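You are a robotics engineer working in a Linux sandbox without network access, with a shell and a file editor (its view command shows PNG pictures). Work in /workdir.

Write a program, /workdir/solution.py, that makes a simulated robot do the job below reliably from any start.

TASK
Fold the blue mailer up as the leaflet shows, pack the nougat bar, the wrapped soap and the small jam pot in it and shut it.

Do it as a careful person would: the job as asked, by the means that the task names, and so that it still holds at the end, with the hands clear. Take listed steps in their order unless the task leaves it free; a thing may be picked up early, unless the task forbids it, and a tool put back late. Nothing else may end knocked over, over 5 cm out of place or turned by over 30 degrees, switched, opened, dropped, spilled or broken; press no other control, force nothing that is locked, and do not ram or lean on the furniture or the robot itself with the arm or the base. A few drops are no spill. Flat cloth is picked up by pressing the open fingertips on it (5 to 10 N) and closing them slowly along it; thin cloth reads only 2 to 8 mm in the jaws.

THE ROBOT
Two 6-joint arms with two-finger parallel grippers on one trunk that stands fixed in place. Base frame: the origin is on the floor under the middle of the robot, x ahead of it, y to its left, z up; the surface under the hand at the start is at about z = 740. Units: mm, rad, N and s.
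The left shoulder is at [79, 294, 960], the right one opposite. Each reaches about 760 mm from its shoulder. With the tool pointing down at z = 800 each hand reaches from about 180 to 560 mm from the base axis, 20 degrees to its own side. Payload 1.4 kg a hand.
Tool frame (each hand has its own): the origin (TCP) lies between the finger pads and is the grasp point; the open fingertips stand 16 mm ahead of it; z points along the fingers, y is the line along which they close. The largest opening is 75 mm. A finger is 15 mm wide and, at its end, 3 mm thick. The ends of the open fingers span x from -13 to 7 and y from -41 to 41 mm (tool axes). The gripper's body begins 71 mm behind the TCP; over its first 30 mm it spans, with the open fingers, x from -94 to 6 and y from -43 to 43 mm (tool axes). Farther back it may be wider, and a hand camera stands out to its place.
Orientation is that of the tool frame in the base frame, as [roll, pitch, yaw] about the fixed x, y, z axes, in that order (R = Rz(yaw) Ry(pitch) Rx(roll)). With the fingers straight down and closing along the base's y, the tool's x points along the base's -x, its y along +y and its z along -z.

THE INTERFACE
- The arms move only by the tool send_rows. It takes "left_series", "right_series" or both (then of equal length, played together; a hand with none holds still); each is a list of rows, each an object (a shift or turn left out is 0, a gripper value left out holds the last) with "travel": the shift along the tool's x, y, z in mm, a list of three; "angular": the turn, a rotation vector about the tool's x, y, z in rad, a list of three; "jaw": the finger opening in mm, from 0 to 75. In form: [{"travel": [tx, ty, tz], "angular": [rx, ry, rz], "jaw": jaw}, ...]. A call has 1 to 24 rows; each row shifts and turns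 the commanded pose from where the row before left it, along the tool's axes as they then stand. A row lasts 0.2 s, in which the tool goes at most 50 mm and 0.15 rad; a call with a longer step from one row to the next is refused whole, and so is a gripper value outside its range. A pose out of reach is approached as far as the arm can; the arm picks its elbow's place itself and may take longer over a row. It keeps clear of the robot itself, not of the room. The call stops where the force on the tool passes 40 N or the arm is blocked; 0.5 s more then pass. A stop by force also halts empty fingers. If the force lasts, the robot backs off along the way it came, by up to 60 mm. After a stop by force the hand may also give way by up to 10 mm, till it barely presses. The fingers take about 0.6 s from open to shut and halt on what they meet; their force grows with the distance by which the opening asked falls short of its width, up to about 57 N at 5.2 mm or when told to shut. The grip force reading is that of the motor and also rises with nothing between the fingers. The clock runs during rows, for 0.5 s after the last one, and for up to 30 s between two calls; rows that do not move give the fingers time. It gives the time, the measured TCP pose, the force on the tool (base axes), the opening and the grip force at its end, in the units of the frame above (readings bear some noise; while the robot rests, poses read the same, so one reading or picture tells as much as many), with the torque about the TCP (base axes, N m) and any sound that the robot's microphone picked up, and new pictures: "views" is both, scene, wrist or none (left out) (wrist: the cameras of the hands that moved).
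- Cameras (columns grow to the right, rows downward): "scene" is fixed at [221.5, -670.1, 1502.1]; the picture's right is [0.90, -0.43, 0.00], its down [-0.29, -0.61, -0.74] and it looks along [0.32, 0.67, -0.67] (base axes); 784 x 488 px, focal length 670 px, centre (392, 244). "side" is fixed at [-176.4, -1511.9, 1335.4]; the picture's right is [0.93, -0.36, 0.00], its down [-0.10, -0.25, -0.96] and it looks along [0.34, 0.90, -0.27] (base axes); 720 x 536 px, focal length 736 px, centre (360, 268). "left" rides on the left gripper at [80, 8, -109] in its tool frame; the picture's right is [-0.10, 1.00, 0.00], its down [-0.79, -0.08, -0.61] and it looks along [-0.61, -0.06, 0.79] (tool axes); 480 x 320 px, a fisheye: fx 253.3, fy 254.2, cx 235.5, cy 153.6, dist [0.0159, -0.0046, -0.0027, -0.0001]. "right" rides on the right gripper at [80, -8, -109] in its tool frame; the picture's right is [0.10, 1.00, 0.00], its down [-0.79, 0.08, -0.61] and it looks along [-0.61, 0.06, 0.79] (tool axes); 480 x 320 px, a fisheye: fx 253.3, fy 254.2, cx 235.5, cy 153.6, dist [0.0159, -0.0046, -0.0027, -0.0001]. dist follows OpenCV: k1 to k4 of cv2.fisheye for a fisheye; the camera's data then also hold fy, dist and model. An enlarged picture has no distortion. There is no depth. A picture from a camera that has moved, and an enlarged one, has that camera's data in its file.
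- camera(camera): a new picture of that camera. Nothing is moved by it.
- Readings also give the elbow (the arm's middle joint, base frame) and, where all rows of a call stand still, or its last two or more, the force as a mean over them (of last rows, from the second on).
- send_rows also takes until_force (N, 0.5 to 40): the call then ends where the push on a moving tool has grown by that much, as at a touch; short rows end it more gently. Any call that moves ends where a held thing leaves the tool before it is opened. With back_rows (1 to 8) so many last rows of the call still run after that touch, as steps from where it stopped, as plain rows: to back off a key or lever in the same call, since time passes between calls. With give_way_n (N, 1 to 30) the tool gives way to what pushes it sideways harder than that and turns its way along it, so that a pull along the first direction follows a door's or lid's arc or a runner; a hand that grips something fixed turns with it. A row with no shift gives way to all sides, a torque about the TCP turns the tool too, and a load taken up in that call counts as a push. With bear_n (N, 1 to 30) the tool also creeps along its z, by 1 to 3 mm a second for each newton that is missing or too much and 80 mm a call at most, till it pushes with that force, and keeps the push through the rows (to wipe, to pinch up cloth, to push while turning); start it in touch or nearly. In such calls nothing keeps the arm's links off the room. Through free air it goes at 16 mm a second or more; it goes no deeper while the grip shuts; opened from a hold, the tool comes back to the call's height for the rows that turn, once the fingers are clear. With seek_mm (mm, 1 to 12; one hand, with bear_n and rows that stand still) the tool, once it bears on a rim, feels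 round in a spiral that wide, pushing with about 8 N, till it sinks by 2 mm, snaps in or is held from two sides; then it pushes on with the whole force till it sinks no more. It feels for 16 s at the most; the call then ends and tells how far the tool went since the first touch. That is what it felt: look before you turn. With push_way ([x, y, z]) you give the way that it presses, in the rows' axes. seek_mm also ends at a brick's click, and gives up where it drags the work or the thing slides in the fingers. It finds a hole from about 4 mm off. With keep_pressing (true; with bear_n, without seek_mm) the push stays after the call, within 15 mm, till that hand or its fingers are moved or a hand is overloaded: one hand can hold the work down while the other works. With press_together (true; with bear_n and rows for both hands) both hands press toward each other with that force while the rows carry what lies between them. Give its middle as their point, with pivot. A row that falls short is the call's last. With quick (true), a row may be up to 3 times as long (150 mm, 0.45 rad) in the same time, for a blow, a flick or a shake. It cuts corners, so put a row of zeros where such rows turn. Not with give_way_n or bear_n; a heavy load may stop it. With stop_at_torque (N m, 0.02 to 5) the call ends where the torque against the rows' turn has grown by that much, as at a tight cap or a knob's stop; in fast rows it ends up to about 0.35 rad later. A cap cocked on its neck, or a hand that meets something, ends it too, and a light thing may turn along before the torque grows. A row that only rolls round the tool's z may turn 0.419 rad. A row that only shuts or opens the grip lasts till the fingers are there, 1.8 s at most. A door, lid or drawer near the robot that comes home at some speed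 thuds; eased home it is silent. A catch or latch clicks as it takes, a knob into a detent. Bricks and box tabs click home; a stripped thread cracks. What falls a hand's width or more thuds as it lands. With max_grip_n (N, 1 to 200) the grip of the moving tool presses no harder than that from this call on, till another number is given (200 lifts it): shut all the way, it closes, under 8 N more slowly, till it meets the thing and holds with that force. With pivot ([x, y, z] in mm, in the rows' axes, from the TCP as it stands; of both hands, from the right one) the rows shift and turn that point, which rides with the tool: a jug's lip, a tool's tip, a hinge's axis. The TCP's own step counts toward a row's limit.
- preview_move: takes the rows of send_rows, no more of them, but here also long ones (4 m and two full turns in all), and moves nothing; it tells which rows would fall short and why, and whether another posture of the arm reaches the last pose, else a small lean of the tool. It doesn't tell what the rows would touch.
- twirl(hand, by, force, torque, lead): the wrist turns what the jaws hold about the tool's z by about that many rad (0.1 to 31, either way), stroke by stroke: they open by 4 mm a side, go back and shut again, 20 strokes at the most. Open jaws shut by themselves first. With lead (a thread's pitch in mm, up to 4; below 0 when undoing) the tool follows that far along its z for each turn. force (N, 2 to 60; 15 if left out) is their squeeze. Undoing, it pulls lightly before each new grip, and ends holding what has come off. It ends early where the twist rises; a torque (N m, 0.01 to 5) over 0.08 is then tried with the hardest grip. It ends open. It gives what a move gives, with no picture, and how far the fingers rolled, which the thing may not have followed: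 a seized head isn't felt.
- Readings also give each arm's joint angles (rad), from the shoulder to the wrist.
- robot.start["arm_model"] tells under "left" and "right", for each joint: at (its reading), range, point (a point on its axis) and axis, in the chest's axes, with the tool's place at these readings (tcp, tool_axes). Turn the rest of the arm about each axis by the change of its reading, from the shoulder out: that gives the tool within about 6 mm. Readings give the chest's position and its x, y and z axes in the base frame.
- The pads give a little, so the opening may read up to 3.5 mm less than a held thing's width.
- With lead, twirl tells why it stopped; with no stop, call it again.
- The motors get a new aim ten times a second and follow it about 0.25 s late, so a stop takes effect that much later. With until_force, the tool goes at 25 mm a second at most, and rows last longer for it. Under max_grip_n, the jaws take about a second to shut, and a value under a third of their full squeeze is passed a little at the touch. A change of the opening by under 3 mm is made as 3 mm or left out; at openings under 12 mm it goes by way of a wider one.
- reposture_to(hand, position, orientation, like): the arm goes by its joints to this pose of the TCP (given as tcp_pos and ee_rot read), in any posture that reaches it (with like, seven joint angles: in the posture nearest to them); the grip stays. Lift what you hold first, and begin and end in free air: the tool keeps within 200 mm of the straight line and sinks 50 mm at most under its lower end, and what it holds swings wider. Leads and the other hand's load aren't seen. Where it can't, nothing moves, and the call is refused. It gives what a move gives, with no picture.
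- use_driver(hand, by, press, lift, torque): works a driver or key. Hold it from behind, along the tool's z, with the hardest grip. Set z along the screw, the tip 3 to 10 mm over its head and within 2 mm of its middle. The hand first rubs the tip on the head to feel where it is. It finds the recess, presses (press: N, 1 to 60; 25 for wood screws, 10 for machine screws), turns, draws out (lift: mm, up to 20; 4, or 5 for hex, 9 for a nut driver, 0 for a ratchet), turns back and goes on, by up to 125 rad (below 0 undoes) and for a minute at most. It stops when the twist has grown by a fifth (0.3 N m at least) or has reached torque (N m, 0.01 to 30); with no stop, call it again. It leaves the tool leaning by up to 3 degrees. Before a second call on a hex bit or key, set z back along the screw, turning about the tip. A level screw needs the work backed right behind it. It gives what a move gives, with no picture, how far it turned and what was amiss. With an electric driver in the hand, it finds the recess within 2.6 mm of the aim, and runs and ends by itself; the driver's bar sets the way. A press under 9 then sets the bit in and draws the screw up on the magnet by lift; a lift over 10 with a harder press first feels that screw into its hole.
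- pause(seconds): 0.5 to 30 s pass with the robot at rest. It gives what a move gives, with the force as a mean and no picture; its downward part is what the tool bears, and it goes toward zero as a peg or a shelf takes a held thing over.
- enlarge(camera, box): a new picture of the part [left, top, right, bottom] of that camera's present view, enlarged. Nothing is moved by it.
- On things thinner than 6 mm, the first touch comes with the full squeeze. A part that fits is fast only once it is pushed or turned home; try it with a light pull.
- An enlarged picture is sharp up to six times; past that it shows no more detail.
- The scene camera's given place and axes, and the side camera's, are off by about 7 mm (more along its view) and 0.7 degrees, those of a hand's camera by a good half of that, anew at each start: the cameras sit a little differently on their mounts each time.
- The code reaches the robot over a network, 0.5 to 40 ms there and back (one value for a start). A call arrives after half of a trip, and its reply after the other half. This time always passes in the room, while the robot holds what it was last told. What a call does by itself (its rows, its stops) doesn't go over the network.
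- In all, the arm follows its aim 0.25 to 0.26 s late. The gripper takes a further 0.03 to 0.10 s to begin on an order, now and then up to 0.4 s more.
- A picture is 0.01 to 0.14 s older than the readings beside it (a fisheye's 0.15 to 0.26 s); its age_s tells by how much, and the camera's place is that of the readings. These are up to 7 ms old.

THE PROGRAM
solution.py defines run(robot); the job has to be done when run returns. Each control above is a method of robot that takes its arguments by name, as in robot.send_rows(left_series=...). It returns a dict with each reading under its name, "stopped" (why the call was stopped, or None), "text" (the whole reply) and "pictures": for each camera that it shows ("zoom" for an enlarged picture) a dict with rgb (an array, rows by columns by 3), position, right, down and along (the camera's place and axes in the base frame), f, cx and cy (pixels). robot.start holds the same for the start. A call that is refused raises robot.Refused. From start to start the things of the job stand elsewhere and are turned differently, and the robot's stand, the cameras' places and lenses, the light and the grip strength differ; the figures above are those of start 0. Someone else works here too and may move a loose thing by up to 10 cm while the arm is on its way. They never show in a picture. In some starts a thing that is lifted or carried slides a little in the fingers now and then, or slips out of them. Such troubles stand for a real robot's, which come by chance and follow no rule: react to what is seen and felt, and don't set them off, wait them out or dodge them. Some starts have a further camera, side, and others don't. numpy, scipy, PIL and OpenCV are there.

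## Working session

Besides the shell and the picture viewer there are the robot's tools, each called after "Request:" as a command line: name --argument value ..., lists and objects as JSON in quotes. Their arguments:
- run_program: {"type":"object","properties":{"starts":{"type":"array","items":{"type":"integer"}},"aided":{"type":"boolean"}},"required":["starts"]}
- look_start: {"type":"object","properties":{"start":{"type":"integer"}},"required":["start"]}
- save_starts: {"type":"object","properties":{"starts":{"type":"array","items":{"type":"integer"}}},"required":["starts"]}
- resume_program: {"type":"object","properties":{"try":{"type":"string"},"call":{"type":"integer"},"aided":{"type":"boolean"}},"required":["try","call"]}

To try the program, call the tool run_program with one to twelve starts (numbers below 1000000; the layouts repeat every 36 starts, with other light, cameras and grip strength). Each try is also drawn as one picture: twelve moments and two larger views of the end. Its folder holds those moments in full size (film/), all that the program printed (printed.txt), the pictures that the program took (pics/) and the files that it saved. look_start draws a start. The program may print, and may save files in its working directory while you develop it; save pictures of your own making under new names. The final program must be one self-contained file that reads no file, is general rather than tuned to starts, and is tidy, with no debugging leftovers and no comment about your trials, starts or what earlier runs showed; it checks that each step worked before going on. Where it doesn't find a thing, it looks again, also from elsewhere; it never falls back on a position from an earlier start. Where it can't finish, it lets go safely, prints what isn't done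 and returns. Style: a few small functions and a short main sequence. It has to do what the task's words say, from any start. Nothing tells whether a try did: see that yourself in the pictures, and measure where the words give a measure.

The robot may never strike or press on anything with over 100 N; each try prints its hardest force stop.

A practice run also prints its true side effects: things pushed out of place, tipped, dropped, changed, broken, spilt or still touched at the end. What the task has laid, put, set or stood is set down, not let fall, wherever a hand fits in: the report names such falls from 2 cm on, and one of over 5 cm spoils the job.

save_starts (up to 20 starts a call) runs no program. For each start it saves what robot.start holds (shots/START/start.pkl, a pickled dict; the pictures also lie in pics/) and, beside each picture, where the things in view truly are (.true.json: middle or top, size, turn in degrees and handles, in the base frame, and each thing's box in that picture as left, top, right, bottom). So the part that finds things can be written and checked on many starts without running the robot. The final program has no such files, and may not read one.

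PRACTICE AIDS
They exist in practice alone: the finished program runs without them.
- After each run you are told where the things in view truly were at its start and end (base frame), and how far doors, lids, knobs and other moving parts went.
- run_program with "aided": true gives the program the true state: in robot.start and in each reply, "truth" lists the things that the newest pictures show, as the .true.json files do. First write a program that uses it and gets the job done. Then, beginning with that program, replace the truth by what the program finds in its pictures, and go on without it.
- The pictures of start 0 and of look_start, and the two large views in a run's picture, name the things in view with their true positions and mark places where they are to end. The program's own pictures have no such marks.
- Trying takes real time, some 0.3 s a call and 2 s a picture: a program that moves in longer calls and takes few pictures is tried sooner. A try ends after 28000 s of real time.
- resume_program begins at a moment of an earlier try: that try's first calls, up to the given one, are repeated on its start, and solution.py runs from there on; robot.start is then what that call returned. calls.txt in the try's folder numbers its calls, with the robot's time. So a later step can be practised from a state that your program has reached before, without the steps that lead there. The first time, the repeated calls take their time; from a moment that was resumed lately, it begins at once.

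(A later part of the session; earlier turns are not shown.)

```bash
cd /workdir; cat src/c_robot.py src/g_main.py; cat dev/hooks.py dev/mk.sh
```

```text
# ---------------------------------------------------------------- the arms

TIP = vec(-1.5, 0, 16)
SAG = np.radians([0, .06, 0, .46, .3, 0])
GIVE = SAG + 1 / vec(200, 280, 240, 20, 14, 10)
FLAW_SPREAD = np.r_[200 * np.radians([.5, .7, .7, 3, 2, 4]), [1] * 3, [6] * 3, [1.4] * 3, [10] * 3]
SIX = [0, 1, 3, 4, 5, 6]
STRAIGHT_ELBOW = .42


class Blocked(Stuck):
    """A move was stopped by force."""


def read_pose(reply, hand):
    return pose(Rotation.from_euler('xyz', reply[hand + '_ee_rot']).as_matrix(), reply[hand + '_tcp_pos'])


def read_joints(reply, hand):
    return np.array(reply[hand + '_joint angles'])[SIX]


def facing(way, camera_side):
    """The tool's axes with the fingers along way and the camera toward camera_side."""
    z = way / norm(way)
    y = np.cross(z, camera_side) / norm(np.cross(z, camera_side))
    return np.stack([np.cross(y, z), y, z], 1)


def leaning(azimuth, lean=0, tilt=0, roll=0):
    """The tool's axes, pointing down and by lean toward azimuth, with the camera behind."""
    return rot(Z, azimuth) @ rot(V, -lean) @ rot(U, tilt) @ rot(Z, roll) @ facing(-Z, -U)


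def tool_at(axes, place, point=TIP):
    """The tool's pose that brings its point to the place."""
    return pose(axes, np.asarray(place, float) - axes @ point)


def fingertip(side, opening):
    return TIP + side * opening / 2 * V


def trunk_room(tool):
    """How far the camera, the gripper's sides and the wrist keep from the trunk, whose lower part juts out."""
    x, _, z = apply(tool, [(80, 0, -109), (0, 43, -85), (0, -43, -85), (0, 43, 0), (0, -43, 0), (0, 0, -240)]).T
    return np.maximum(x - 183, np.minimum(z - 880, x - 125)).min()


class Arm:
    """An arm's kinematics, the flaws of its readings (joints, camera, shoulder) and its present aim."""

    def __init__(self, start, hand):
        model, chest = start['arm_model'][hand], np.array(start['chest position'])
        self.rest, self.limits = np.array(model['at'])[SIX], np.array(model['range'])[SIX]
        self.limits[2, 0] = STRAIGHT_ELBOW
        self.points, self.axes = np.array(model['point'])[SIX] + chest, np.array(model['axis'])[SIX]
        self.axes /= norm(self.axes, axis=1)[:, None]
        self.tool = pose(Rotation.from_matrix(np.array(model['tool_axes']).T).as_matrix(), model['tcp'] + chest)
        self.hand, self.flaws, self.tip_offset = hand, np.zeros(18), np.zeros(3)
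        self.mount = inv(read_pose(start, hand)) @ camera_pose(start['pictures'][hand])
        self.goal, self.sent, self.push = read_pose(start, hand), read_pose(start, hand), np.zeros(3)
        self.adrift = False

    def forward(self, joints):
        """The tool's pose, and a point and the way of each joint's axis."""
        frame, points, axes = np.eye(4), [], []
        for point, axis, angle in zip(self.points, self.axes, np.degrees(joints - self.rest)):
            points.append(apply(frame, point))
            axes.append(frame[:3, :3] @ axis)
            frame = frame @ about(point, axis, angle)
        return frame @ self.tool, np.array(points), np.array(axes)

    def inverse(self, target, joints):
        for _ in range(30):
            tool, points, axes = self.forward(joints)
            error = np.r_[target[:3, 3] - tool[:3, 3], 200 * rotvec(target @ inv(tool))]
            if norm(error) < .05:
                break
            jac = np.vstack([np.cross(axes, tool[:3, 3] - points).T, 200 * axes.T])
            change = np.linalg.solve(jac.T @ jac + 25 * np.eye(6), jac.T @ error)
            joints = np.clip(joints + change * min(1, .5 / (abs(change).max() + 1e-9)), *self.limits.T)
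        return joints, norm(error)

    def sagged(self, joints):
        """The joints' angles with the wrist's bending under the hand's weight."""
        tool, points, axes = self.forward(joints)
        moment = .7 * apply(tool, (-44, 0, -100)) + .35 * points[5] + .45 * points[4] - 1.5 * points
        return joints + SAG * (np.cross(moment, -9.81e-3 * Z) * axes).sum(1)

    def true_camera(self, sagged, carried, flaws):
        wrist = self.forward(sagged + flaws[:6] / 200)[0]
        shoulder = shift(*self.points[0]) @ untwist(flaws[12:]) @ shift(*-self.points[0])
        return shoulder @ wrist @ carried @ untwist(flaws[6:12])

    def true_tool(self, joints, read=None):
        carried = self.mount if read is None else inv(self.forward(joints)[0]) @ read @ self.mount
        return self.true_camera(self.sagged(joints), carried, self.flaws) @ inv(self.mount) @ shift(*self.tip_offset)

    def command(self, goal, push, joints):
        """The pose to ask for so that the tool truly is at the goal and pushes there with that force."""
        asked = goal
        for _ in range(3):
            joints, miss = self.inverse(asked, joints)
            tool, points, axes = self.forward(joints)
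            asked = goal @ inv(self.true_tool(joints)) @ tool
        torques = np.cross(axes, apply(tool, TIP) - points) @ push / 1000
        return self.forward(joints + GIVE * torques)[0] @ inv(tool) @ asked, joints, miss

    def bearing(self, place):
        return heading(place[:2] - self.points[0, :2])

    def ease(self, goals, least_elbow=0):
        """How far these poses keep from the joints' ends and from the trunk; below 0 they are out of reach."""
        joints, worst = vec(-np.radians(self.bearing(goals[0][:3, 3])), 1, 1.2, .5, 1.57, 0), 1
        for goal in goals:
            asked, joints, miss = self.command(goal, np.zeros(3), joints)
            worst = min(worst, trunk_room(asked) / 150, joints[2] - least_elbow,
                        abs(joints[:, None] - self.limits).min() - miss / 50)
        return worst


class Bot:
    """The robot, with what it knows of the mailer: its pose (box) and the angles of its creases (folds)."""

    def __init__(self, robot):
        self.robot, self.reply = robot, robot.start
        self.arms = {hand: Arm(robot.start, hand) for hand in SIDE}
        self.box, self.folds, self.clicks = np.eye(4), {}, 0

    def opening(self, hand):
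        return self.reply[hand + '_grip_width']

    def measured(self, hand):
        return self.arms[hand].true_tool(read_joints(self.reply, hand), read_pose(self.reply, hand))

    def aim(self, hand):
        """The hand's present aim in the mailer's frame."""
        return inv(self.box) @ self.arms[hand].goal

    def move(self, hand, *goals, **how):
        """Like go, with the poses in the mailer's frame."""
        self.go(hand, *[self.box @ goal for goal in goals], **how)

    def go(self, hand, *goals, jaw=None, push=(0, 0, 0), step=40, turn=7, **options):
        """Moves through true poses; jaw is one opening or one for each pose, push a force in the mailer's axes."""
        arm, way = self.arms[hand], []
        goals, push = goals or [arm.goal], self.box[:3, :3] @ push
        jaws = np.broadcast_to(np.array(jaw, float), len(goals))
        for k, goal in enumerate(goals):
            count = max(steps_between(arm.goal, goal, step, turn), 1 + (not way and norm(push - arm.push) > 1))
            for part in np.arange(1, count + 1) / count:
                way.append((blend(arm.goal, goal, part), jaws[k] * part + jaws[max(k - 1, 0)] * (1 - part)))
            arm.goal = goal
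        ticks, joints = [], read_joints(self.reply, hand)
        for k, (goal, opening) in enumerate(way):
            force = arm.push + (push - arm.push) * min(1, (k + 1) / min(len(way), 3))
            asked, joints, _ = arm.command(goal, force, joints)
            ticks.append((asked, opening))
        arm.push = push
        self.send(hand, ticks, options)

    def send(self, hand, ticks, options, again=2):
        """Sends commanded poses with their openings, and goes on after a stop that was not by force."""
        arm, other, played, rows = self.arms[hand], self.arms[OTHER[hand]], [], []
        while ticks and len(rows) < 24:
            target, opening = ticks[0]
            count = steps_between(arm.sent, target, 49, 8.3)
            played.append((blend(arm.sent, target, 1 / count), opening))
            step, arm.sent = inv(arm.sent) @ played[-1][0], played[-1][0]
            rows.append({'travel': step[:3, 3].tolist(), 'angular': rotvec(step).tolist()})
            if not np.isnan(opening):
                rows[-1]['jaw'] = float(np.clip(opening, 0, 75))
            ticks = ticks[count == 1:]
        resting = read_pose(self.reply, other.hand)
        self.reply = self.robot.send_rows(**{hand + '_series': rows}, **options)
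        text, stopped = self.reply['text'], self.reply['stopped']
        self.clicks += sum(line.count('click') for line in text.splitlines() if line.startswith('heard'))
        if stopped or 'out of reach' in text:
            arm.sent, arm.adrift = read_pose(self.reply, hand), True
            row = re.search(r'row (\d+)', stopped or '')
            ticks = played[int(row[1]) - 1 if row else -1:] + ticks
            again -= 1
        if stopped:
            held, other.sent, other.adrift = other.sent, resting, True
            if 'left the tool' not in stopped:
                for each in arm, other:
                    each.goal, each.push = self.measured(each.hand), np.zeros(3)
                raise Blocked(f'the {hand} hand met something')
            self.send(other.hand, [(held, np.nan)], {}, 0)
        if ticks and again >= 0:
            self.send(hand, ticks, options, again)

    def park(self, hand, **how):
        self.go(hand, tool_at(leaning(20 * SIDE[hand], 10), (290, SIDE[hand] * 400, 950)), **how)

    def settle(self, hand):
        """After a stop the commanded pose is known only roughly; in free air this sets it anew."""
        arm = self.arms[hand]
        if arm.adrift and not arm.push.any():
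            with suppress(self.robot.Refused):
                self.reply = self.robot.reposture_to(
                    hand=hand, position=arm.sent[:3, 3].tolist(), like=list(self.reply[hand + '_joint angles']),
                    orientation=Rotation.from_matrix(arm.sent[:3, :3]).as_euler('xyz').tolist())
                arm.adrift = False

    def photograph(self, hand):
        """A picture from the hand's camera, with that camera's true pose."""
        self.settle(hand)
        self.reply = self.robot.pause(seconds=.5)
        arm, joints = self.arms[hand], read_joints(self.reply, hand)
        picture = self.robot.camera(camera=hand)['pictures'][hand]
        carried = inv(arm.forward(joints)[0]) @ camera_pose(picture)
        return picture, arm.true_camera(arm.sagged(joints), carried, arm.flaws)

    def look(self, hand, loose={}, slack=5):
        """Brings the mailer's pose and the loose folds up to date from the hand's camera."""
        picture, camera = self.photograph(hand)
        box, spread = on_table(*self.box[:2, 3], heading(self.box[:, 0])), vec(2, 2, 2 * slack, slack, slack, 1.5)
        starts = [(box, self.folds)] + [(box, {**self.folds, name: self.folds.get(name, 0) + s * loose[name]})
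                                        for name in loose for s in (-1, 1) if loose[name] >= 8]
        starts.append((follow_mailer(picture, camera, box, self.folds), self.folds))
        count, view, folds, _ = max((fit_mailer(picture, inv(box) @ camera, folds, spread, loose)
                                     for box, folds in starts), key=lambda fit: fit[0])
        if count >= 35:
            self.box, self.folds = camera @ inv(view), folds
        return count >= 35


# ---------------------------------------------------------------- calibration

def measure_blank(bot, hand, sights):
    """Fits the flat blank in the hand's picture and adds that sight to the list."""
    picture, camera = bot.photograph(hand)
    arm, joints = bot.arms[hand], read_joints(bot.reply, hand)
    found = find_blank([(picture, camera)], heading(bot.box[:, 0]) + np.arange(-24, 25, 2))
    count, view, _, information = max((fit_mailer(picture, inv(box) @ camera, {}, np.full(6, 100), {})
                                       for box in (bot.box, found) if box is not None), key=lambda fit: fit[0])
    if count >= 60:
        doubt = .4 * np.linalg.inv(information) + np.diag([.6] * 3 + [.7] * 3) ** 2
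        carried = inv(arm.forward(joints)[0]) @ camera_pose(picture)
        sights.append((hand, arm.sagged(joints), carried, view, np.linalg.cholesky(np.linalg.inv(doubt)).T))


def solve_flaws(bot, sights):
    """Finds the blank's pose and both arms' flaws from all sights; gives each sight's misfit."""
    def unpack(x):
        return on_table(x[0], x[1], x[2] / 3), {LEFT: x[3:21], RIGHT: x[21:]}

    def residual(x):
        box, flaws = unpack(x)
        misfits = [weight @ twist(inv(box @ view) @ bot.arms[hand].true_camera(sagged, carried, flaws[hand]))
                   for hand, sagged, carried, view, weight in sights]
        return np.concatenate([x[3:] / np.tile(FLAW_SPREAD, 2)] + misfits)

    x = np.r_[bot.box[:2, 3], 3 * heading(bot.box[:, 0]), bot.arms[LEFT].flaws, bot.arms[RIGHT].flaws]
    x = least_squares(residual, x, 2)[0]
    bot.box, flaws = unpack(x)
    for hand in SIDE:
        bot.arms[hand].flaws = flaws[hand]
    return norm(residual(x)[36:].reshape(-1, 6), axis=1)


def first_in_reach(arm, goals):
    return next((goal for goal in goals if arm.ease([goal]) > .08), None)


def measure_tips(bot, hand):
    """Brings the fingertips so near the blank that they show against it, and finds their true places."""
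    arm, offsets = bot.arms[hand], []
    ray = TIP - arm.mount[:3, 3]
    for u, v, height in (0, 30, 50), (14, 18, 42), (-14, 6, 46):
        behind = apply(bot.box, (u, v * SIDE[hand], 0))
        turns = [leaning(arm.bearing(behind), lean) for lean in range(0, 45, 5)]
        goal = first_in_reach(arm, [tool_at(axes, behind + axes @ ray * height / (axes[2] @ ray)) for axes in turns])
        if goal is not None:
            bot.go(hand, goal, jaw=75)
            bot.reply = bot.robot.pause(seconds=.5)
            picture = bot.robot.enlarge(camera=hand, box=[145, 90, 335, 170])['pictures']['zoom']
            camera = inv(read_pose(bot.reply, hand)) @ camera_pose(picture)
            offsets.append(find_tips(picture, camera, bot.opening(hand)))
    offsets = [offset for offset in offsets if offset is not None]
    if offsets:
        arm.tip_offset = np.median(offsets, 0)
    return bool(offsets)


def survey_blank(bot, hand, sights):
    """Looks at the blank in several postures; tells whether the sights agree, but for one at the most."""
    arm, known, spare = bot.arms[hand], len(sights), 1
    middle = apply(bot.box, (20, np.clip(150 * SIDE[hand] - bot.box[1, 3], -60, 60), 0))
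    for lean, tilt, roll, height in ((10, 0, 0, 170), (10, 20, 70, 120), (35, 0, 60, 130), (40, -15, -10, 90),
                                     (30, 10, -70, 130), (0, -20, -70, 110), (0, 0, 0, 80)):
        turns = [leaning(arm.bearing(middle), lean + extra, tilt, roll) for extra in sorted(range(-30, 50, 5), key=abs)]
        goal = first_in_reach(arm, [pose(axes, middle + height * (Z - axes[:, 2] * (1, 1, 0))) for axes in turns])
        if goal is not None:
            bot.go(hand, goal, jaw=75)
            measure_blank(bot, hand, sights)
            while (misfits := solve_flaws(bot, sights)).max(initial=0) > 8:
                if not spare or len(sights) == known:
                    return False
                del sights[known + misfits[known:].argmax()]
                spare -= 1
    return sum(sight[0] == hand for sight in sights) >= 5 and measure_tips(bot, hand)


def calibrate(bot):
    """Learns where the hands truly are, with the flat blank as the target; starts anew if that was moved."""
    views = [(picture, camera_pose(picture)) for picture in bot.robot.start['pictures'].values()]
    for _ in range(3):
        found, sights = find_blank(views, range(-90, 91, 3)), []
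        if found is not None:
            bot.box = found
            for hand in SIDE:
                measure_blank(bot, hand, sights)
            solve_flaws(bot, sights)
            bot.park(LEFT)
            if survey_blank(bot, RIGHT, sights):
                bot.park(RIGHT)
                if survey_blank(bot, LEFT, sights):
                    bot.park(LEFT)
                    return
        for hand in SIDE:
            bot.arms[hand].flaws = np.zeros(18)
            bot.go(hand, tool_at(leaning(-20 * SIDE[hand]), (320, SIDE[hand] * 170, 950)))
        views = [bot.photograph(hand) for hand in SIDE]
    raise Stuck('the flat mailer was not found')


# ---------------------------------------------------------------- the job

def let_go(bot):
    """Opens both hands where they are, draws them out along the fingers and parks them."""
    for hand, arm in bot.arms.items():
        with suppress(Blocked):
            bot.go(hand, arm.goal, up(1) @ arm.goal, up(2) @ arm.goal, up(40) @ arm.goal @ up(-40),
                   jaw=min(75, bot.opening(hand) + 28), max_grip_n=200)
    for hand, arm in bot.arms.items():
        with suppress(Blocked):
            bot.go(hand, shift(0, 30 * SIDE[hand], max(0, TABLE + 170 - arm.goal[2, 3])) @ arm.goal)
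            bot.park(hand)


def run(robot):
    bot = Bot(robot)
    steps = [(calibrate, 'finding the mailer'), (fold_tray, 'folding it'), (pack_goods, 'packing the goods'),
             (shut_mailer, 'shutting the lid')]
    try:
        while steps:
            steps[0][0](bot)
            steps.pop(0)
        print('The mailer is folded, packed and shut.')
    except (Stuck, robot.Refused, np.linalg.LinAlgError) as trouble:
        print(f'Stopped: {trouble}. Not done:', ', '.join(name for _, name in steps))
    let_go(bot)

# ======================= dev hooks
import pickle,sys,traceback
np.set_printoptions(precision=1,suppress=True,linewidth=200)
LOG=open('log.txt','w'); DEV={'n':0,'k':0,'truth':{}}
def log(*a): print(*a,file=LOG,flush=True)
def _short(n): return ''.join(w[0] for w in n.split()[2:])
def truth(r):
    for t in r.get('truth',[]):
        DEV['truth'][t['name']]=t
        if t['name'] in('nougat bar','wrapped soap','small jam pot') and not DEV.get('packing'):
            o=DEV.setdefault('at',{}).setdefault(t['name'],t['centre'])
            if norm(np.subtract(o,t['centre']))>3: log('   MOVED',DEV['n'],t['name'],o,t['centre']); DEV['at'][t['name']]=t['centre']
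    T=r.get('truth',[])
    return ' '.join(f"{_short(t['name'])}={t['now']:.{DEV.get('digits',0)}f}" for t in T if 'now' in t and abs(t['now'])>3.5 and (not 87.5<t['now']<92 or t['name'].endswith(DEV.get('always',('back wall','front wall')))))+' '+' '.join(f"[{t['centre'][0]:.0f},{t['centre'][1]:.0f},{t['centre'][2]-741:.0f}] y{(t['yaw']+270)%360-180:.0f} t{t['tilt']}" for t in T if t['name']=='blue mailer')
class Counter:
    def __init__(s,r): s.r=r; s.start=r.start; s.Refused=r.Refused
    def __getattr__(s,k):
        def f(**kw):
            DEV['n']+=1; r=getattr(s.r,k)(**kw); DEV['last']=r
            if k=='send_rows':
                x=[l for l in r['text'].split('\n') if any(w in l for w in('heard','stopped','out of reach'))]
                if x: log('   TEXT',DEV['n'],' | '.join(x)[:150])
            return r
        return f
def _caller():
    f=sys._getframe(2)
    while f.f_code.co_name in("move","go","park","shut","sink","creep","<listcomp>"): f=f.f_back
    return f.f_code.co_name
_go=Bot.go
def go(s,h,*g,**k):
    try: _go(s,h,*g,**k)
    finally:
        Bi=inv(s.box); G=s.arms[h].goal; r=s.reply; I=lambda v:','.join(f'{x:.0f}' for x in v)
        log(DEV['n'],h[0],f"{r['clock']:.0f}",_caller(),'to',I(apply(Bi@G,TIP)),'e',I(Bi[:3,:3]@(apply(s.measured(h),TIP)-apply(G,TIP))),'F',I(Bi[:3,:3]@r[h+'_contact_force']),'w',r[h+'_grip_width'],f"g{r[h+'_gripper_force']:.0f}",'|',(_things() if DEV.get('packing') and _caller() in('pack','drag','pack_goods','take_hold','back_off') else truth(r)))
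Bot.go=go
_photo=Bot.photograph
def photograph(s,h): DEV['pic']=_photo(s,h); return DEV['pic']
Bot.photograph=photograph
def overlay(pic,view,folds,k=2):
    im=cv2.resize(pic['rgb'][...,::-1],None,fx=k,fy=k,interpolation=cv2.INTER_CUBIC); im=np.uint8(255*(im/255)**.75)
    P,seen=visible_edges(pic,view,folds)
    for u,v in project(pic,view,on_panels(folds,EDGE_PANEL[seen],P[seen]))*k: cv2.circle(im,(int(u),int(v)),1,(0,255,0),-1)
    return im
_fit=fit_mailer
def fit_mailer(*a,**k):
    r=_fit(*a,**k); DEV.setdefault('fits',[]).append(r[0]); return r
_look=Bot.look
def look(s,h,loose={},*a,**k):
    box,folds=s.box,dict(s.folds); DEV['fits']=[]; ok=_look(s,h,loose,*a,**k); pic,cam=DEV['pic']; DEV['k']+=1; T=DEV['last'].get('truth',[])
    cv2.imwrite(f"s{DEV['k']:03d}.png",overlay(pic,inv(s.box)@cam,s.folds)); pickle.dump((pic,cam,box,folds,loose,a,k,T),open(f"look{DEV['k']:03d}.pkl",'wb'))
    tr={t['name'][12:].replace(' wall','').replace('lid wing','wing').replace(' flap',''):t['now'] for t in T if 'now' in t}
    log('  LOOK',DEV['k'],h[0],_caller(),f"n={max(DEV['fits'])}/{visible_edges(pic,inv(s.box)@cam,s.folds)[1].sum()}",'d',twist(inv(box)@s.box).round(0),f'box {s.box[0,3]:.0f},{s.box[1,3]:.0f},{heading(s.box[:,0]):.1f}',' '.join(f"{_short('a b '+n)}={s.folds.get(n,0):.1f}({tr.get(n,'?')})" for n in loose),'|',truth(DEV['last']).split('[')[-1] if T else '')
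    return ok
Bot.look=look
_solve=solve_flaws
def solve_flaws(b,sights): r=_solve(b,sights); log('  cal',len(sights),round(r.max(initial=0),1)); return r
def save(b,name,**extra):
    pickle.dump(({h:a.__dict__ for h,a in b.arms.items()},{k:v for k,v in b.__dict__.items() if k not in('robot','reply','arms')},DEV['n'],extra),open(name+'.pkl','wb')); log('SAVED',name,'at call',DEV['n'])
def load(robot,path):
    A,rest,DEV['n'],extra=pickle.load(open('/workdir/runs/'+path+'.pkl','rb')); b=Bot.__new__(Bot); b.__dict__.update(rest); b.robot=Counter(robot); b.reply=robot.start; b.arms={}; b.extra=extra
    for h,d in A.items(): b.arms[h]=Arm.__new__(Arm); b.arms[h].adrift=False; b.arms[h].__dict__.update(d)
    return b
def snap(b,cam='side',half=170,at=(0,0,60)):
    cams=DEV.setdefault('cams',{})
    if cam not in cams:
        try: cams[cam]=b.robot.camera(camera=cam)['pictures'][cam]
        except Exception: DEV['n']-=1; return snap(b,'scene',half,at)
    c=cams[cam]; P=apply(b.box,at); u,v=project(c,camera_pose(c),P); k=half*c['f']/norm(P-c['position']); H,W=c['rgb'].shape[:2]
    r=b.robot.enlarge(camera=cam,box=[max(0,int(u-k*W/H)),max(0,int(v-k)),min(W,int(u+k*W/H)),min(H,int(v+k))])
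    DEV['k']+=1; cv2.imwrite(f"s{DEV['k']:03d}.png",r['pictures']['zoom']['rgb'][...,::-1]); log('   SNAP',DEV['k'],truth(r))
def _stage(name):
    f=globals()[name]
    def g(b,*a,**k):
        if name.startswith(('pack','drag','shut','fold_tuck','lower')): DEV['packing']=1
        save(b,'_'.join([name]+[x for x in a if isinstance(x,str)]).replace(' ','_')+(a[0].name[:4] if a and isinstance(a[0],Good) else ''),args=[tuple(x) if isinstance(x,Good) else x for x in a])
        try: return f(b,*a,**k)
        except Exception as e:
            if not getattr(e,'seen',0): e.seen=1; log('FAIL',repr(e) if isinstance(e,Stuck) else traceback.format_exc())
            raise
    globals()[name]=g
for _n in('take_front_wall','crease_walls','hold_front','fold_ears','stroke_back_wall','right_walls','drag','raise_side','press_tabs','pack_goods','pack','shut_mailer','fold_tuck','lower_lid'):
    if _n in globals(): _stage(_n)
def _things(): return ' '.join(f"{t['name'].split()[-1]}[{t['centre'][0]:.0f},{t['centre'][1]:.0f},{t['centre'][2]-740:.0f}]y{t.get('yaw',0):.0f}t{t.get('tilt',0)}" for t in DEV.get('last',{}).get('truth',[]) if t['name'] in('nougat bar','wrapped soap','small jam pot'))
_fg=find_good
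def find_good(sight,good,middles):
    r=_fg(sight,good,middles); log('  GOOD',good.name,f'{r[0]:.2f}',None if r[1] is None else (r[1][:2,3].round(0),round(heading(r[1][:,0]))),'|',_things()); return r
_let_go=let_go
def let_go(b):
    log('END',_things()); snap(b,'scene',190); snap(b); _let_go(b)
_run=run
def whole(robot):
    try: _run(Counter(robot))
    except Exception: log('CRASH',traceback.format_exc())
cd /workdir; cat src/[a-g]_*.py dev/hooks.py - > solution.py
```

```bash
cd /workdir
ls runs/092_start317 runs/092_start321; tail -30 runs/092_start317/calls.txt | cut -c1-260; echo; tail -30 runs/092_start321/calls.txt | cut -c1-260
```

```text
runs/092_start317:
calls.txt
film
film.png
pics
printed.txt
solution.py

runs/092_start321:
calls.txt
film
film.png
pics
printed.txt
solution.py
201 310.4 s send_rows
202 311.8 s send_rows
203 313.5 s send_rows
204 315.1 s send_rows
205 316.9 s send_rows
206 319.8 s send_rows
207 320.6 s send_rows
208 321.3 s send_rows
209 322.7 s send_rows
210 325.9 s send_rows
211 327.0 s send_rows
212 328.4 s send_rows
213 329.8 s send_rows
214 330.9 s send_rows
215 332.3 s send_rows
216 333.6 s send_rows
217 337.0 s send_rows
218 338.7 s send_rows
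219 340.6 s send_rows
220 341.9 s send_rows
221 343.3 s send_rows
222 344.7 s send_rows
223 346.0 s send_rows
224 347.0 s send_rows
225 348.8 s send_rows
226 350.4 s send_rows
227 351.5 s send_rows
228 354.7 s send_rows
229 355.7 s send_rows
230 357.0 s send_rows

125 189.2 s send_rows
126 190.2 s pause
127 190.2 s camera
128 192.1 s send_rows
129 195.3 s send_rows
130 196.4 s send_rows
131 197.7 s send_rows
132 199.7 s send_rows
133 200.6 s send_rows
134 203.0 s send_rows
135 204.1 s send_rows
136 205.8 s send_rows
137 207.6 s send_rows
138 213.0 s send_rows
139 215.0 s send_rows
140 216.1 s send_rows
141 217.6 s send_rows
142 219.2 s send_rows
143 220.5 s send_rows
144 222.2 s send_rows
145 223.8 s send_rows
146 225.5 s send_rows
147 227.3 s send_rows
148 228.4 s send_rows
149 230.1 s send_rows
150 231.9 s send_rows
151 232.8 s send_rows
152 235.8 s send_rows
153 236.7 s send_rows
154 239.7 s send_rows
```

```bash
cd /workdir; cat src/e_pack.py src/f_close.py
```

```text
# ---------------------------------------------------------------- the goods

Good = namedtuple('Good', 'name length width height tint depth grip_height grip_force slot')
GOODS = (Good('nougat bar', 85, 30, 17, vec(-.10, -.30), 17, 7, 5.5, -3),
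         Good('soap', 58, 40, 20, vec(-.31, -.04), 20, 11.5, 14, 40),
         Good('jam pot', 45, 45, 30, vec(-.06, .22), 6, 15, 14, -46))
WOOD = vec(.25, .44)
HANDY_SPOT = vec(400, 45, TABLE)


def footprint(good):
    if good.length == good.width:
        return np.array([rot(Z, angle) @ U for angle in range(0, 360, 15)]) * good.width / 2
    return np.array([(x * good.length / 2, y * good.width / 2, 0) for x, y in ((1, 1), (-1, 1), (-1, -1), (1, -1))])


def match_good(sight, good, middle, reach, cell, yaws):
    """The score and pose of the best match near middle: the good's tint within its outline, bare wood around."""
    picture, camera = sight
    half, count = int(70 / cell), int(reach / cell)
    colours, seen = plan_view(picture, camera, middle[:2] - cell * (half + count), (2 * (half + count) + 1,) * 2, cell,
                              good.height)
    tint = -np.diff(np.log(colours + 6))
    wood = seen & (norm(tint - WOOD, axis=-1) < .2)
    if wood.mean() < .1:
        return 0, None
    tint -= np.median(tint[wood], 0)
    share = tint @ good.tint / (good.tint @ good.tint)
    alike = np.float32(seen * np.clip(share, 0, 1) * (norm(tint - share[..., None] * good.tint, axis=-1) < .14))
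    bare = np.float32(seen & (norm(tint, axis=-1) < .1))
    eye, matches = camera[:3, 3] - (*middle[:2], TABLE + good.height), []
    for yaw in yaws if good.length > good.width else [0]:
        top = footprint(good) @ rot(Z, yaw).T
        outline = np.r_[top, top + (eye - top) * good.depth / (eye[2] + good.depth)][:, :2]
        shape = np.zeros((2 * half + 1,) * 2, 'f4')
        cv2.fillConvexPoly(shape, cv2.convexHull(np.int32((outline / cell + half) * 16)), 1, shift=4)
        ring = cv2.dilate(shape, np.ones((int(8 / cell) * 2 + 1,) * 2, 'u1')) - shape
        scores = (cv2.matchTemplate(alike, shape / shape.sum() - ring / ring.sum(), cv2.TM_CCORR)
                  * (.4 + .6 * cv2.matchTemplate(bare, ring / ring.sum(), cv2.TM_CCORR)))
        _, score, _, place = cv2.minMaxLoc(scores)
        matches.append((score, *(middle[:2] + cell * (vec(*place) - count)), yaw))
    score, x, y, yaw = max(matches)
    return score, pose(rot(Z, yaw), (x, y, TABLE))


def refine_good(sight, good, place):
    return match_good(sight, good, place[:3, 3], 14, 1, heading(place[:, 0]) + np.arange(-12, 12.1, 1.5))


def find_good(sight, good, middles):
    """The score and pose of the good within some 60 mm of any of these places."""
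    score, place = max((match_good(sight, good, middle, 60, 3, np.arange(0, 180, 10)) for middle in middles),
                       key=lambda match: match[0])
    return refine_good(sight, good, place) if score > 0 else (0, None)


def around(middle, along, across):
    return [middle + (x, y, 0) for x in along for y in across]


def survey_goods(bot, goods, turn):
    """Looks over the table from several places; gives the pose of each good that was found."""
    best = {good.name: (.35, None) for good in goods}
    for x, y, azimuth, lean in (270, 200, -20, 0), (400, 200, -60, 5), (490, 90, -10, 15), (380, 20, -80, 10):
        bot.go(LEFT, tool_at(leaning(azimuth + turn, lean), (x, y, TABLE + 200)), jaw=75, max_grip_n=200)
        sight = bot.photograph(LEFT)
        for good in goods:
            match = find_good(sight, good, around(vec(200, -130, TABLE), range(0, 601, 100), range(0, 501, 100)))
            best[good.name] = max(best[good.name], match, key=lambda match: match[0])
        if min(score for score, _ in best.values()) > .55:
            break
    return {name: place for name, (_, place) in best.items() if place is not None}


def hand_is_clear(bot, goal, others):
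    """Whether the open hand keeps off the tray and the other goods at that pose."""
    hull = apply(inv(bot.box) @ goal, [(x, y, z) for x, z in ((-100, -55), (10, -55), (55, -90), (100, -110))
                                       for y in (-45, 45)])
    tips = apply(goal, [(x, y, 10) for x in (-18, 12) for y in (-36, 36)])
    return (not np.all(abs(hull[:, :2]) < (70, 140), 1).any()
            and not any(np.all(abs(apply(inv(place), tips)[:, :2]) < (good.length / 2, good.width / 2), 1).any()
                        for good, place in others))


def hover_over(goal):
    return up(45) @ goal @ up(-30)


def plan_grasp(bot, good, place, others):
    """A grasp from which the good can be set into its slot: the poses for taking and for leaving it."""
    arm, middle = bot.arms[LEFT], place[:3, 3]
    bearing = arm.bearing(middle)
    lengthwise = (heading(place[:, 0]) - bearing + 90) % 180 - 90
    turns = (0, -30, 30, -60, 60, -90) if good.length == good.width else [lengthwise]
    for lean in 32, 27, 37, 22:
        u = 1.6 * (lean - 32)
        ahead = np.clip(8 - u, -(good.length - good.width) / 2, (good.length - good.width) / 2) - 3
        for turn in turns:
            take = pose(rot(Z, bearing + turn), middle) @ tool_at(leaning(0, lean), (-ahead, 0, good.grip_height))
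            ease = min(arm.ease([hover_over(take)]), arm.ease([take], least_elbow=.5))
            if ease > .1 and hand_is_clear(bot, take, others):
                return take, tool_at(leaning(0, lean), (u, good.slot, good.grip_height + CARD / 2 + .5))


def plan_drag(bot, good, place, others):
    """For a good that can't be packed as it lies: a grasp, if need be askew and by its near end, and its goal."""
    arm, middle, plans = bot.arms[LEFT], place[:3, 3], []
    bearing, homeward = arm.bearing(middle), arm.bearing(HANDY_SPOT)
    for axis, depth, width in (0, good.length, good.width), (1, good.width, good.length):
        angle = (heading(place[:, axis]) - bearing + 90) % 180 - 90 if depth != width else 0
        bites = (25, 18, 13) if depth != width else (depth / 2 + 7,)
        for most, bite, lean in product((90, 45, 30, 20, 12), bites, (-15, -5, 10, 25, 37, 42, 47, 51, 54)):
            turn, tip = np.clip(angle, -most, most), vec(bite - depth / 2, 0, .45 * good.height)
            roll = np.clip(1.5 * (angle - turn), -20, 20)
            start = tool_at(leaning(bearing + turn, lean, roll=roll), middle + rot(Z, bearing + angle) @ tip)
            end = tool_at(leaning(homeward, lean, roll=roll),
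                          HANDY_SPOT + rot(Z, homeward) @ (tip + 5 * min(lean, 0) * U))
            cost = abs(angle - turn) / 10 + (25 - bite) / 6 + abs(lean - 25) / 30 + max(0, lean - 47) / 5
            if width < 60 and (most == 90 or abs(angle) > most) and hand_is_clear(bot, start, others):
                plans.append((cost, start, end))
    least, best = np.inf, None
    for cost, *plan in sorted(plans, key=lambda plan: plan[0]):
        if cost < least and (ease := arm.ease(plan[:1])) > .03:
            cost += 4 * max(0, .25 - ease)
            if cost < least and arm.ease([hover_over(plan[0]), *plan]) > .03:
                least, best = cost, plan
    return best


def see_again(bot, good, place):
    """The good's pose from a close look, or None if it is gone; a weaker match will do where it was seen before."""
    sight = bot.photograph(LEFT)
    near_score, near = refine_good(sight, good, place)
    score, found = find_good(sight, good, around(place[:3, 3], (0, -70, 70), (0, -70, 70)))
    return near if near_score > max(.25, score - .15) else found if score > .42 else None


def stayed(before, after):
    return abs(after[:2, 3] - before[:2, 3]).max() < 12 and abs(after[:, 0] @ before[:, 1]) < sin(10)


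def holding(bot):
    return bot.opening(LEFT) > 12


def back_off(bot):
    """Opens the fingers and draws them out. At full stretch friction can read as a force that stops the arm."""
    above = hover_over(bot.arms[LEFT].goal)
    for _ in range(3):
        with suppress(Blocked):
            bot.go(LEFT, jaw=75)
            return bot.go(LEFT, above, step=15, max_grip_n=200)
    raise Stuck('the left hand could not back off')


def take_hold(bot, good, grasp, jaw):
    """Comes down round the good and shuts the fingers gently; tells whether it is in them."""
    def arrived():
        return norm(apply(bot.measured(LEFT), TIP) - apply(grasp, TIP)) < 11

    with suppress(Blocked):
        bot.go(LEFT, up(23) @ grasp @ up(-12), grasp, jaw=jaw, step=12)
        if not arrived():
            bot.go(LEFT, *[grasp] * 8)
    with suppress(Blocked):
        if arrived():
            bot.go(LEFT, *[up(k / 7) @ grasp for k in range(7)], jaw=0, max_grip_n=good.grip_force)
            if holding(bot):
                return True
    back_off(bot)
    return False


def drag(bot, good, start, end):
    """Takes hold of the good and slides it over the table."""
    if take_hold(bot, good, start, 75):
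        with suppress(Blocked):
            bot.go(LEFT, up(2) @ end, step=15, turn=3)
        back_off(bot)


def pack(bot, good, take, leave):
    """Takes the good, carries it low to the tray and sets it down in its slot; tells whether it got there."""
    beside = shift(-30, 175 - good.slot) @ leave
    if not take_hold(bot, good, take, good.width + 22):
        return False
    for goal, step in (up(28) @ take @ up(-10), 10), (bot.box @ up(36) @ beside, 25), (bot.box @ up(80) @ beside, 25):
        bot.go(LEFT, goal, step=step, turn=6)
        if not holding(bot):
            return False
    bot.look(LEFT, {'lid': 2})
    bot.move(LEFT, shift(-8, 0, 80) @ leave, step=20)
    held = holding(bot)
    bot.move(LEFT, shift(0, 4, 30) @ leave, shift(0, 4, 16) @ leave, up(13) @ leave, up(8) @ leave, step=12)
    bot.move(LEFT, leave, leave, step=3)
    bot.move(LEFT, leave, leave, leave, up(10) @ leave, jaw=bot.opening(LEFT) + 5, step=5)
    bot.move(LEFT, up(60) @ leave, shift(-20, 0, 100) @ leave, up(120) @ beside, step=25)
    return held


def pack_goods(bot):
    """Packs the goods, those first that can be taken as they lie."""
    left, places = list(GOODS), {}
    for attempt in range(16):
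        if any(good.name not in places for good in left):
            places.update(survey_goods(bot, [good for good in left if good.name not in places], attempt % 3 * 12))
        known = sorted(((good, places[good.name]) for good in left if good.name in places),
                       key=lambda pair: norm(pair[1][:3, 3] - bot.arms[LEFT].points[0]))
        if not known:
            continue

        def plan(planner, good, place):
            return planner(bot, good, place, [pair for pair in known if pair[0] is not good])

        planner, good, place, poses = next(((planner, *pair, poses) for planner in (plan_grasp, plan_drag)
                                            for pair in known if (poses := plan(planner, *pair))), [None] * 4)
        if not poses:
            places.clear()
            continue
        bot.go(LEFT, hover_over(poses[0]), jaw=75, max_grip_n=200)
        del places[good.name]
        now = see_again(bot, good, place)
        if now is not None and not stayed(place, now):
            places[good.name] = now
        elif now is not None and planner is plan_drag:
            drag(bot, good, *(plan(planner, good, now) or poses))
        elif now is not None and pack(bot, good, *(plan(planner, good, now) or poses)):
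            left = [other for other in left if other is not good]
        if not left:
            return
    raise Stuck('not packed: ' + ', '.join(good.name for good in left))


# ---------------------------------------------------------------- the lid

def wing_path(side):
    """One finger backs the lid while the other sweeps the wing round; gives poses and openings."""
    pitch, height = (15, 35) if side > 0 else (35, 45)
    lid, axes = panel('lid', back=90), rot(Z, -side * pitch) @ facing(-side * V, -U)
    way = ((-22, 150, 30), (-14, 114, 30), (20, 114, 44), (37, 104, 56), (40, 87, 58), (33, 68, 50), (21, 55, 36),
           (10, 49, 20), (4, 48, 9))
    return ([lid @ tool_at(axes, (117.7 + height, side * v, off), fingertip(np.sign(axes[2, 1]), width))
             for off, v, width in way], [width for *_, width in way])


def leave_wing(bot, hand):
    path, widths = wing_path(SIDE[hand])
    bot.move(hand, *path[-2:3:-1], shift(0, SIDE[hand] * 45) @ path[4], shift(0, SIDE[hand] * 70, 70) @ path[4],
             jaw=widths[-2:3:-1] + [widths[4]] * 2)
    bot.folds[hand + ' wing'] = 97


def squeeze_wing(bot, hand):
    """Overbends the wing so that it stays turned in; ends with wing and lid between the fingers."""
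    path, widths = wing_path(SIDE[hand])
    for _ in range(3):
        bot.move(hand, shift(-20, SIDE[hand] * 40, 50) @ path[0], jaw=widths[0], max_grip_n=200)
        bot.look(hand, {'lid': 2})
        bot.move(hand, path[0])
        bot.move(hand, *path[1:], jaw=widths[1:], step=15)
        if 4.3 < shut(bot, hand) < 9:
            bot.folds[hand + ' wing'] = 172
            return
        bot.move(hand, path[-1], path[-2], shift(0, SIDE[hand] * 110) @ path[-2], jaw=24, step=15)
    raise Stuck(f'the {hand} wing was not folded')


def on_tuck(lid, tuck, along, slant, width=None):
    """The near fingertip on the tuck flap and, unless the width is given, the far one on the lid."""
    frames = panel_frames({'back': 90, 'lid': lid, 'tuck': tuck})
    touch = apply(inv(frames['lid']) @ frames['tuck'], (227.5 + along, -20, -CARD / 2))
    width = width or (touch[2] + CARD / 2) / cos(slant)
    return frames['lid'] @ tool_at(rot(V, slant) @ facing(-U, -V), touch, fingertip(1, width)), width


def on_lid(lid, along, slant, width):
    return panel('lid', back=90, lid=lid) @ tool_at(rot(V, slant) @ facing(-U, -V), (117.7 + along, -20, -CARD / 2),
                                                    fingertip(-1, width))


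def fold_tuck(bot):
    """While the left hand holds the lid, the right pushes the tuck flap over and keeps it between its fingers."""
    start = on_tuck(0, -20, 40, -15, 46)[0]
    bot.move(RIGHT, shift(0, -110) @ start, start, jaw=46)
    for way, towards, force in ((((0, 43, -15), (20, 43, -15), (40, 43, -15)), 25, 7),
                                (((55, 43, -12), (70, 42, -10)), 60, 7), (((85, 39, -7), (100, 35, -3)), 90, 7)):
        bot.move(RIGHT, *[on_tuck(0, *stage, 46)[0] for stage in way], step=10,
                 push=-force * vec(cos(towards), 0, sin(towards)))
    held, width = on_tuck(0, 118, 33, 0)
    bot.move(RIGHT, on_tuck(0, 110, 34, 0, 38)[0], held, jaw=(38, width), push=-5 * Z)


def lower_lid(bot):
    """Brings the lid down with the tuck flap bent in, lets the flap go inside the front wall and pushes on."""
    for way, push in ((((12, 10, 34), (25, 24, 36), (40, 39, 36)), -5 * Z),
                      (((52, 40, 36), (59, 40, 36), (65, 40, 36)), U - 5 * Z)):
        poses, widths = zip(*[on_tuck(lid, 120, along, slant) for lid, slant, along in way])
        bot.move(RIGHT, *poses, jaw=widths, step=10, push=push, max_grip_n=10)
    way = (68, 55, 52), (74, 66, 62), (82, 75, 70), (90, 85, 70)
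    bot.move(RIGHT, *[on_lid(lid, 65, slant, width) for lid, slant, width in way], jaw=[w for *_, w in way], step=6,
             push=-7 * Z, max_grip_n=200)
    bot.folds.update({'lid': 88, 'tuck': 90})


def press_lid(bot):
    """Presses the lid until it is felt to go home and is seen from the side to stay down."""
    home = on_lid(90, 65, 85, 70)
    for force in 13, 16, 19:
        bot.move(RIGHT, home, home, step=5, push=-force * Z)
        went_home = bot.measured(RIGHT)[2, 3] < bot.arms[RIGHT].goal[2, 3] + 3
        bot.move(RIGHT, up(70) @ home, tool_at(leaning(90, 10), (0, -150, 135)), step=20)
        if went_home and bot.look(RIGHT, {'lid': 8}) and bot.folds['lid'] > 82:
            return
        bot.move(RIGHT, up(70) @ home, up(25) @ home)
    raise Stuck('the lid does not stay down')


def shut_mailer(bot):
    """Steps 6 and 7 of the leaflet."""
    bot.park(LEFT)
    bot.move(RIGHT, shift(-20, -20) @ astride(-1, 130), jaw=26)
    bot.look(RIGHT, {'lid': 2})
    hold_side(bot, RIGHT)
    carry(bot, RIGHT, on_table(bot.box[0, 3], -80, 0))
    squeeze_wing(bot, LEFT)
    release_side(bot, RIGHT, (-10, -90, 100))
    bot.go(LEFT, push=-8 * Z)
    squeeze_wing(bot, RIGHT)
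    leave_wing(bot, RIGHT)
    fold_tuck(bot)
    leave_wing(bot, LEFT)
    lower_lid(bot)
    press_lid(bot)
```

View /workdir/runs/092_start321/film.png

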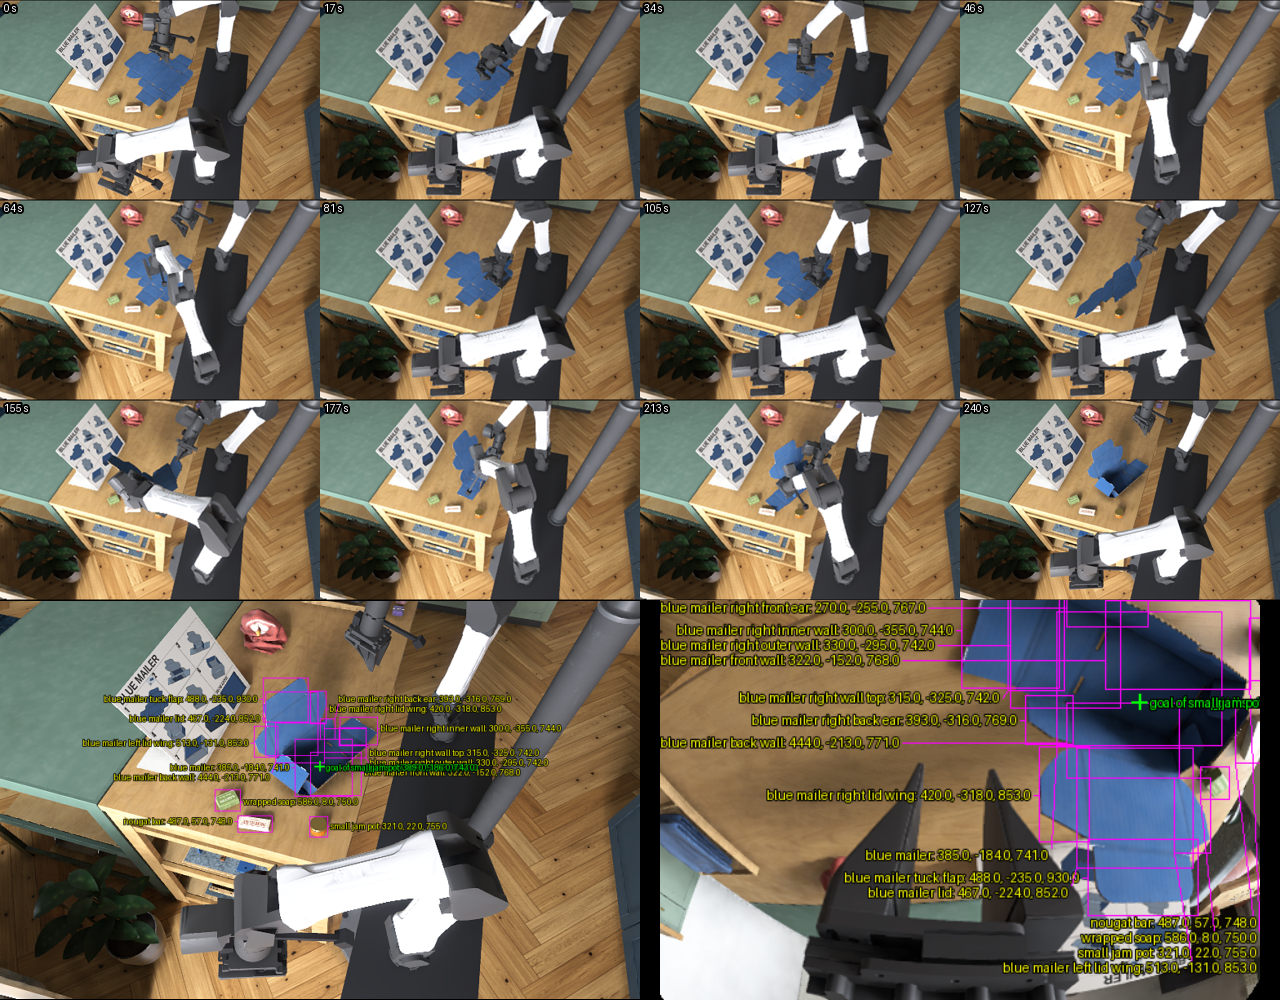

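View /workdir/runs/092_start317/film.png

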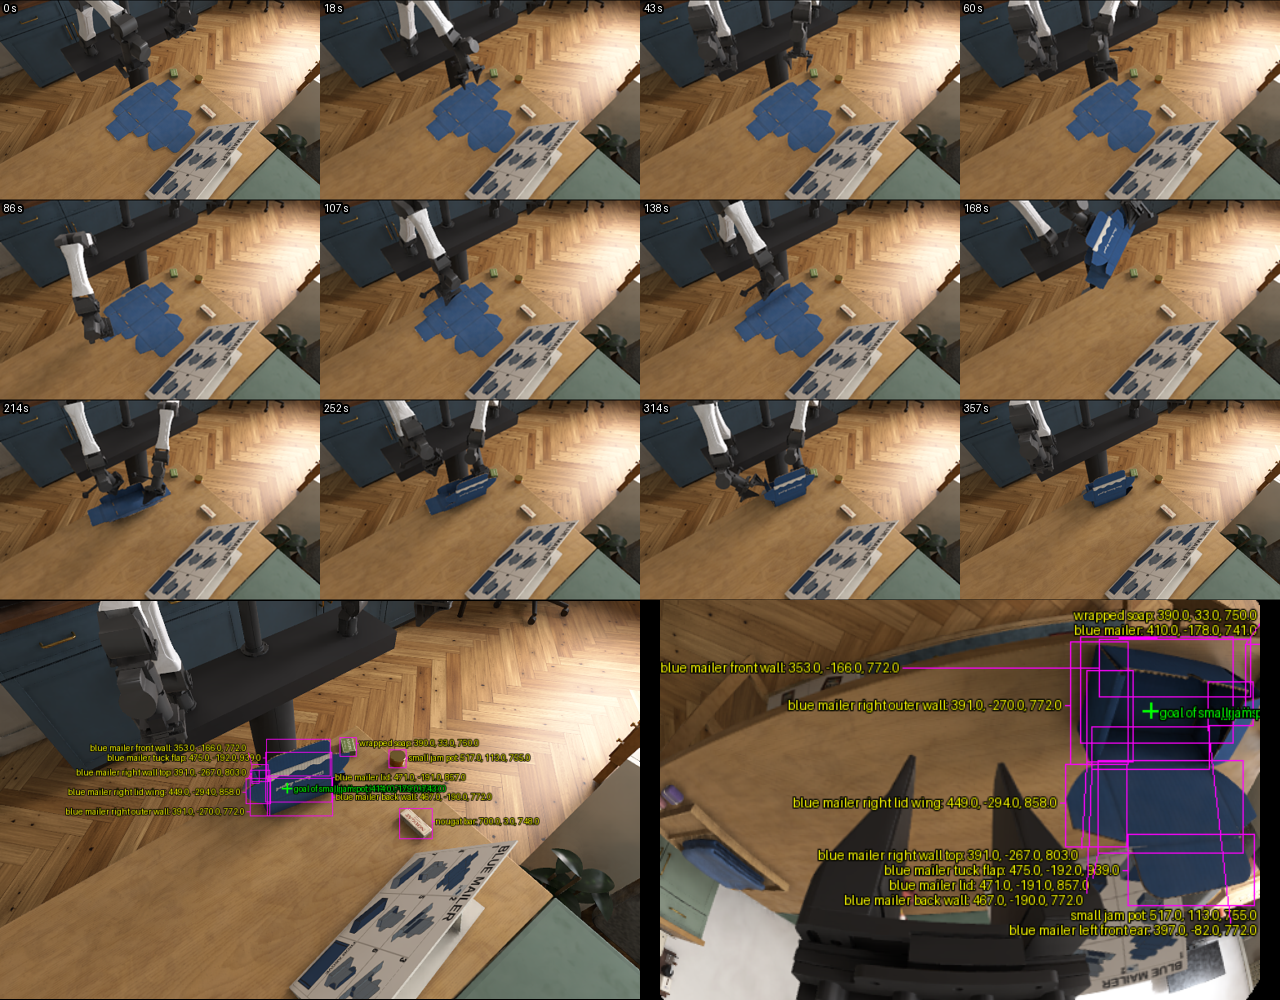

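```bash
cd /workdir; ls runs/092_start321/pics runs/092_start321/film | tr '\n' ' '; cat runs/092_start321/printed.txt; cat runs/092_start317/printed.txt; sh dev/mk.sh <<'E'
run=whole
E
wc -l solution.py
```

```text
runs/092_start321/film: 00_0s.png 01_17s.png 02_34s.png 03_46s.png 04_64s.png 05_81s.png 06_105s.png 07_127s.png 08_155s.png 09_177s.png 10_213s.png 11_240s.png  runs/092_start321/pics: 000_left.json 000_left.png 000_right.json 000_right.png 000_scene.json 000_scene.png 000_side.json 000_side.png 002_left.json 002_left.png 004_right.json 004_right.png 009_right.json 009_right.png 013_right.json 013_right.png 016_right.json 016_right.png 020_right.json 020_right.png 023_right.json 023_right.png 027_right.json 027_right.png 031_right.json 031_right.png 034_zoom.json 034_zoom.png 037_zoom.json 037_zoom.png 041_zoom.json 041_zoom.png 046_left.json 046_left.png 050_left.json 050_left.png 053_left.json 053_left.png 057_left.json 057_left.png 061_left.json 061_left.png 064_left.json 064_left.png 068_left.json 068_left.png 071_zoom.json 071_zoom.png 075_zoom.json 075_zoom.png 078_zoom.json 078_zoom.png 083_right.json 083_right.png 095_right.json 095_right.png 106_right.json 106_right.png 115_right.json 115_right.png 137_right.json 137_right.png 145_left.json 145_left.png 153_left.json 153_left.png Stopped: the left wall did not roll over. Not done: folding it, packing the goods, shutting the lid
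Stopped: the left hand met something. Not done: folding it, packing the goods, shutting the lid
1597 solution.py
```

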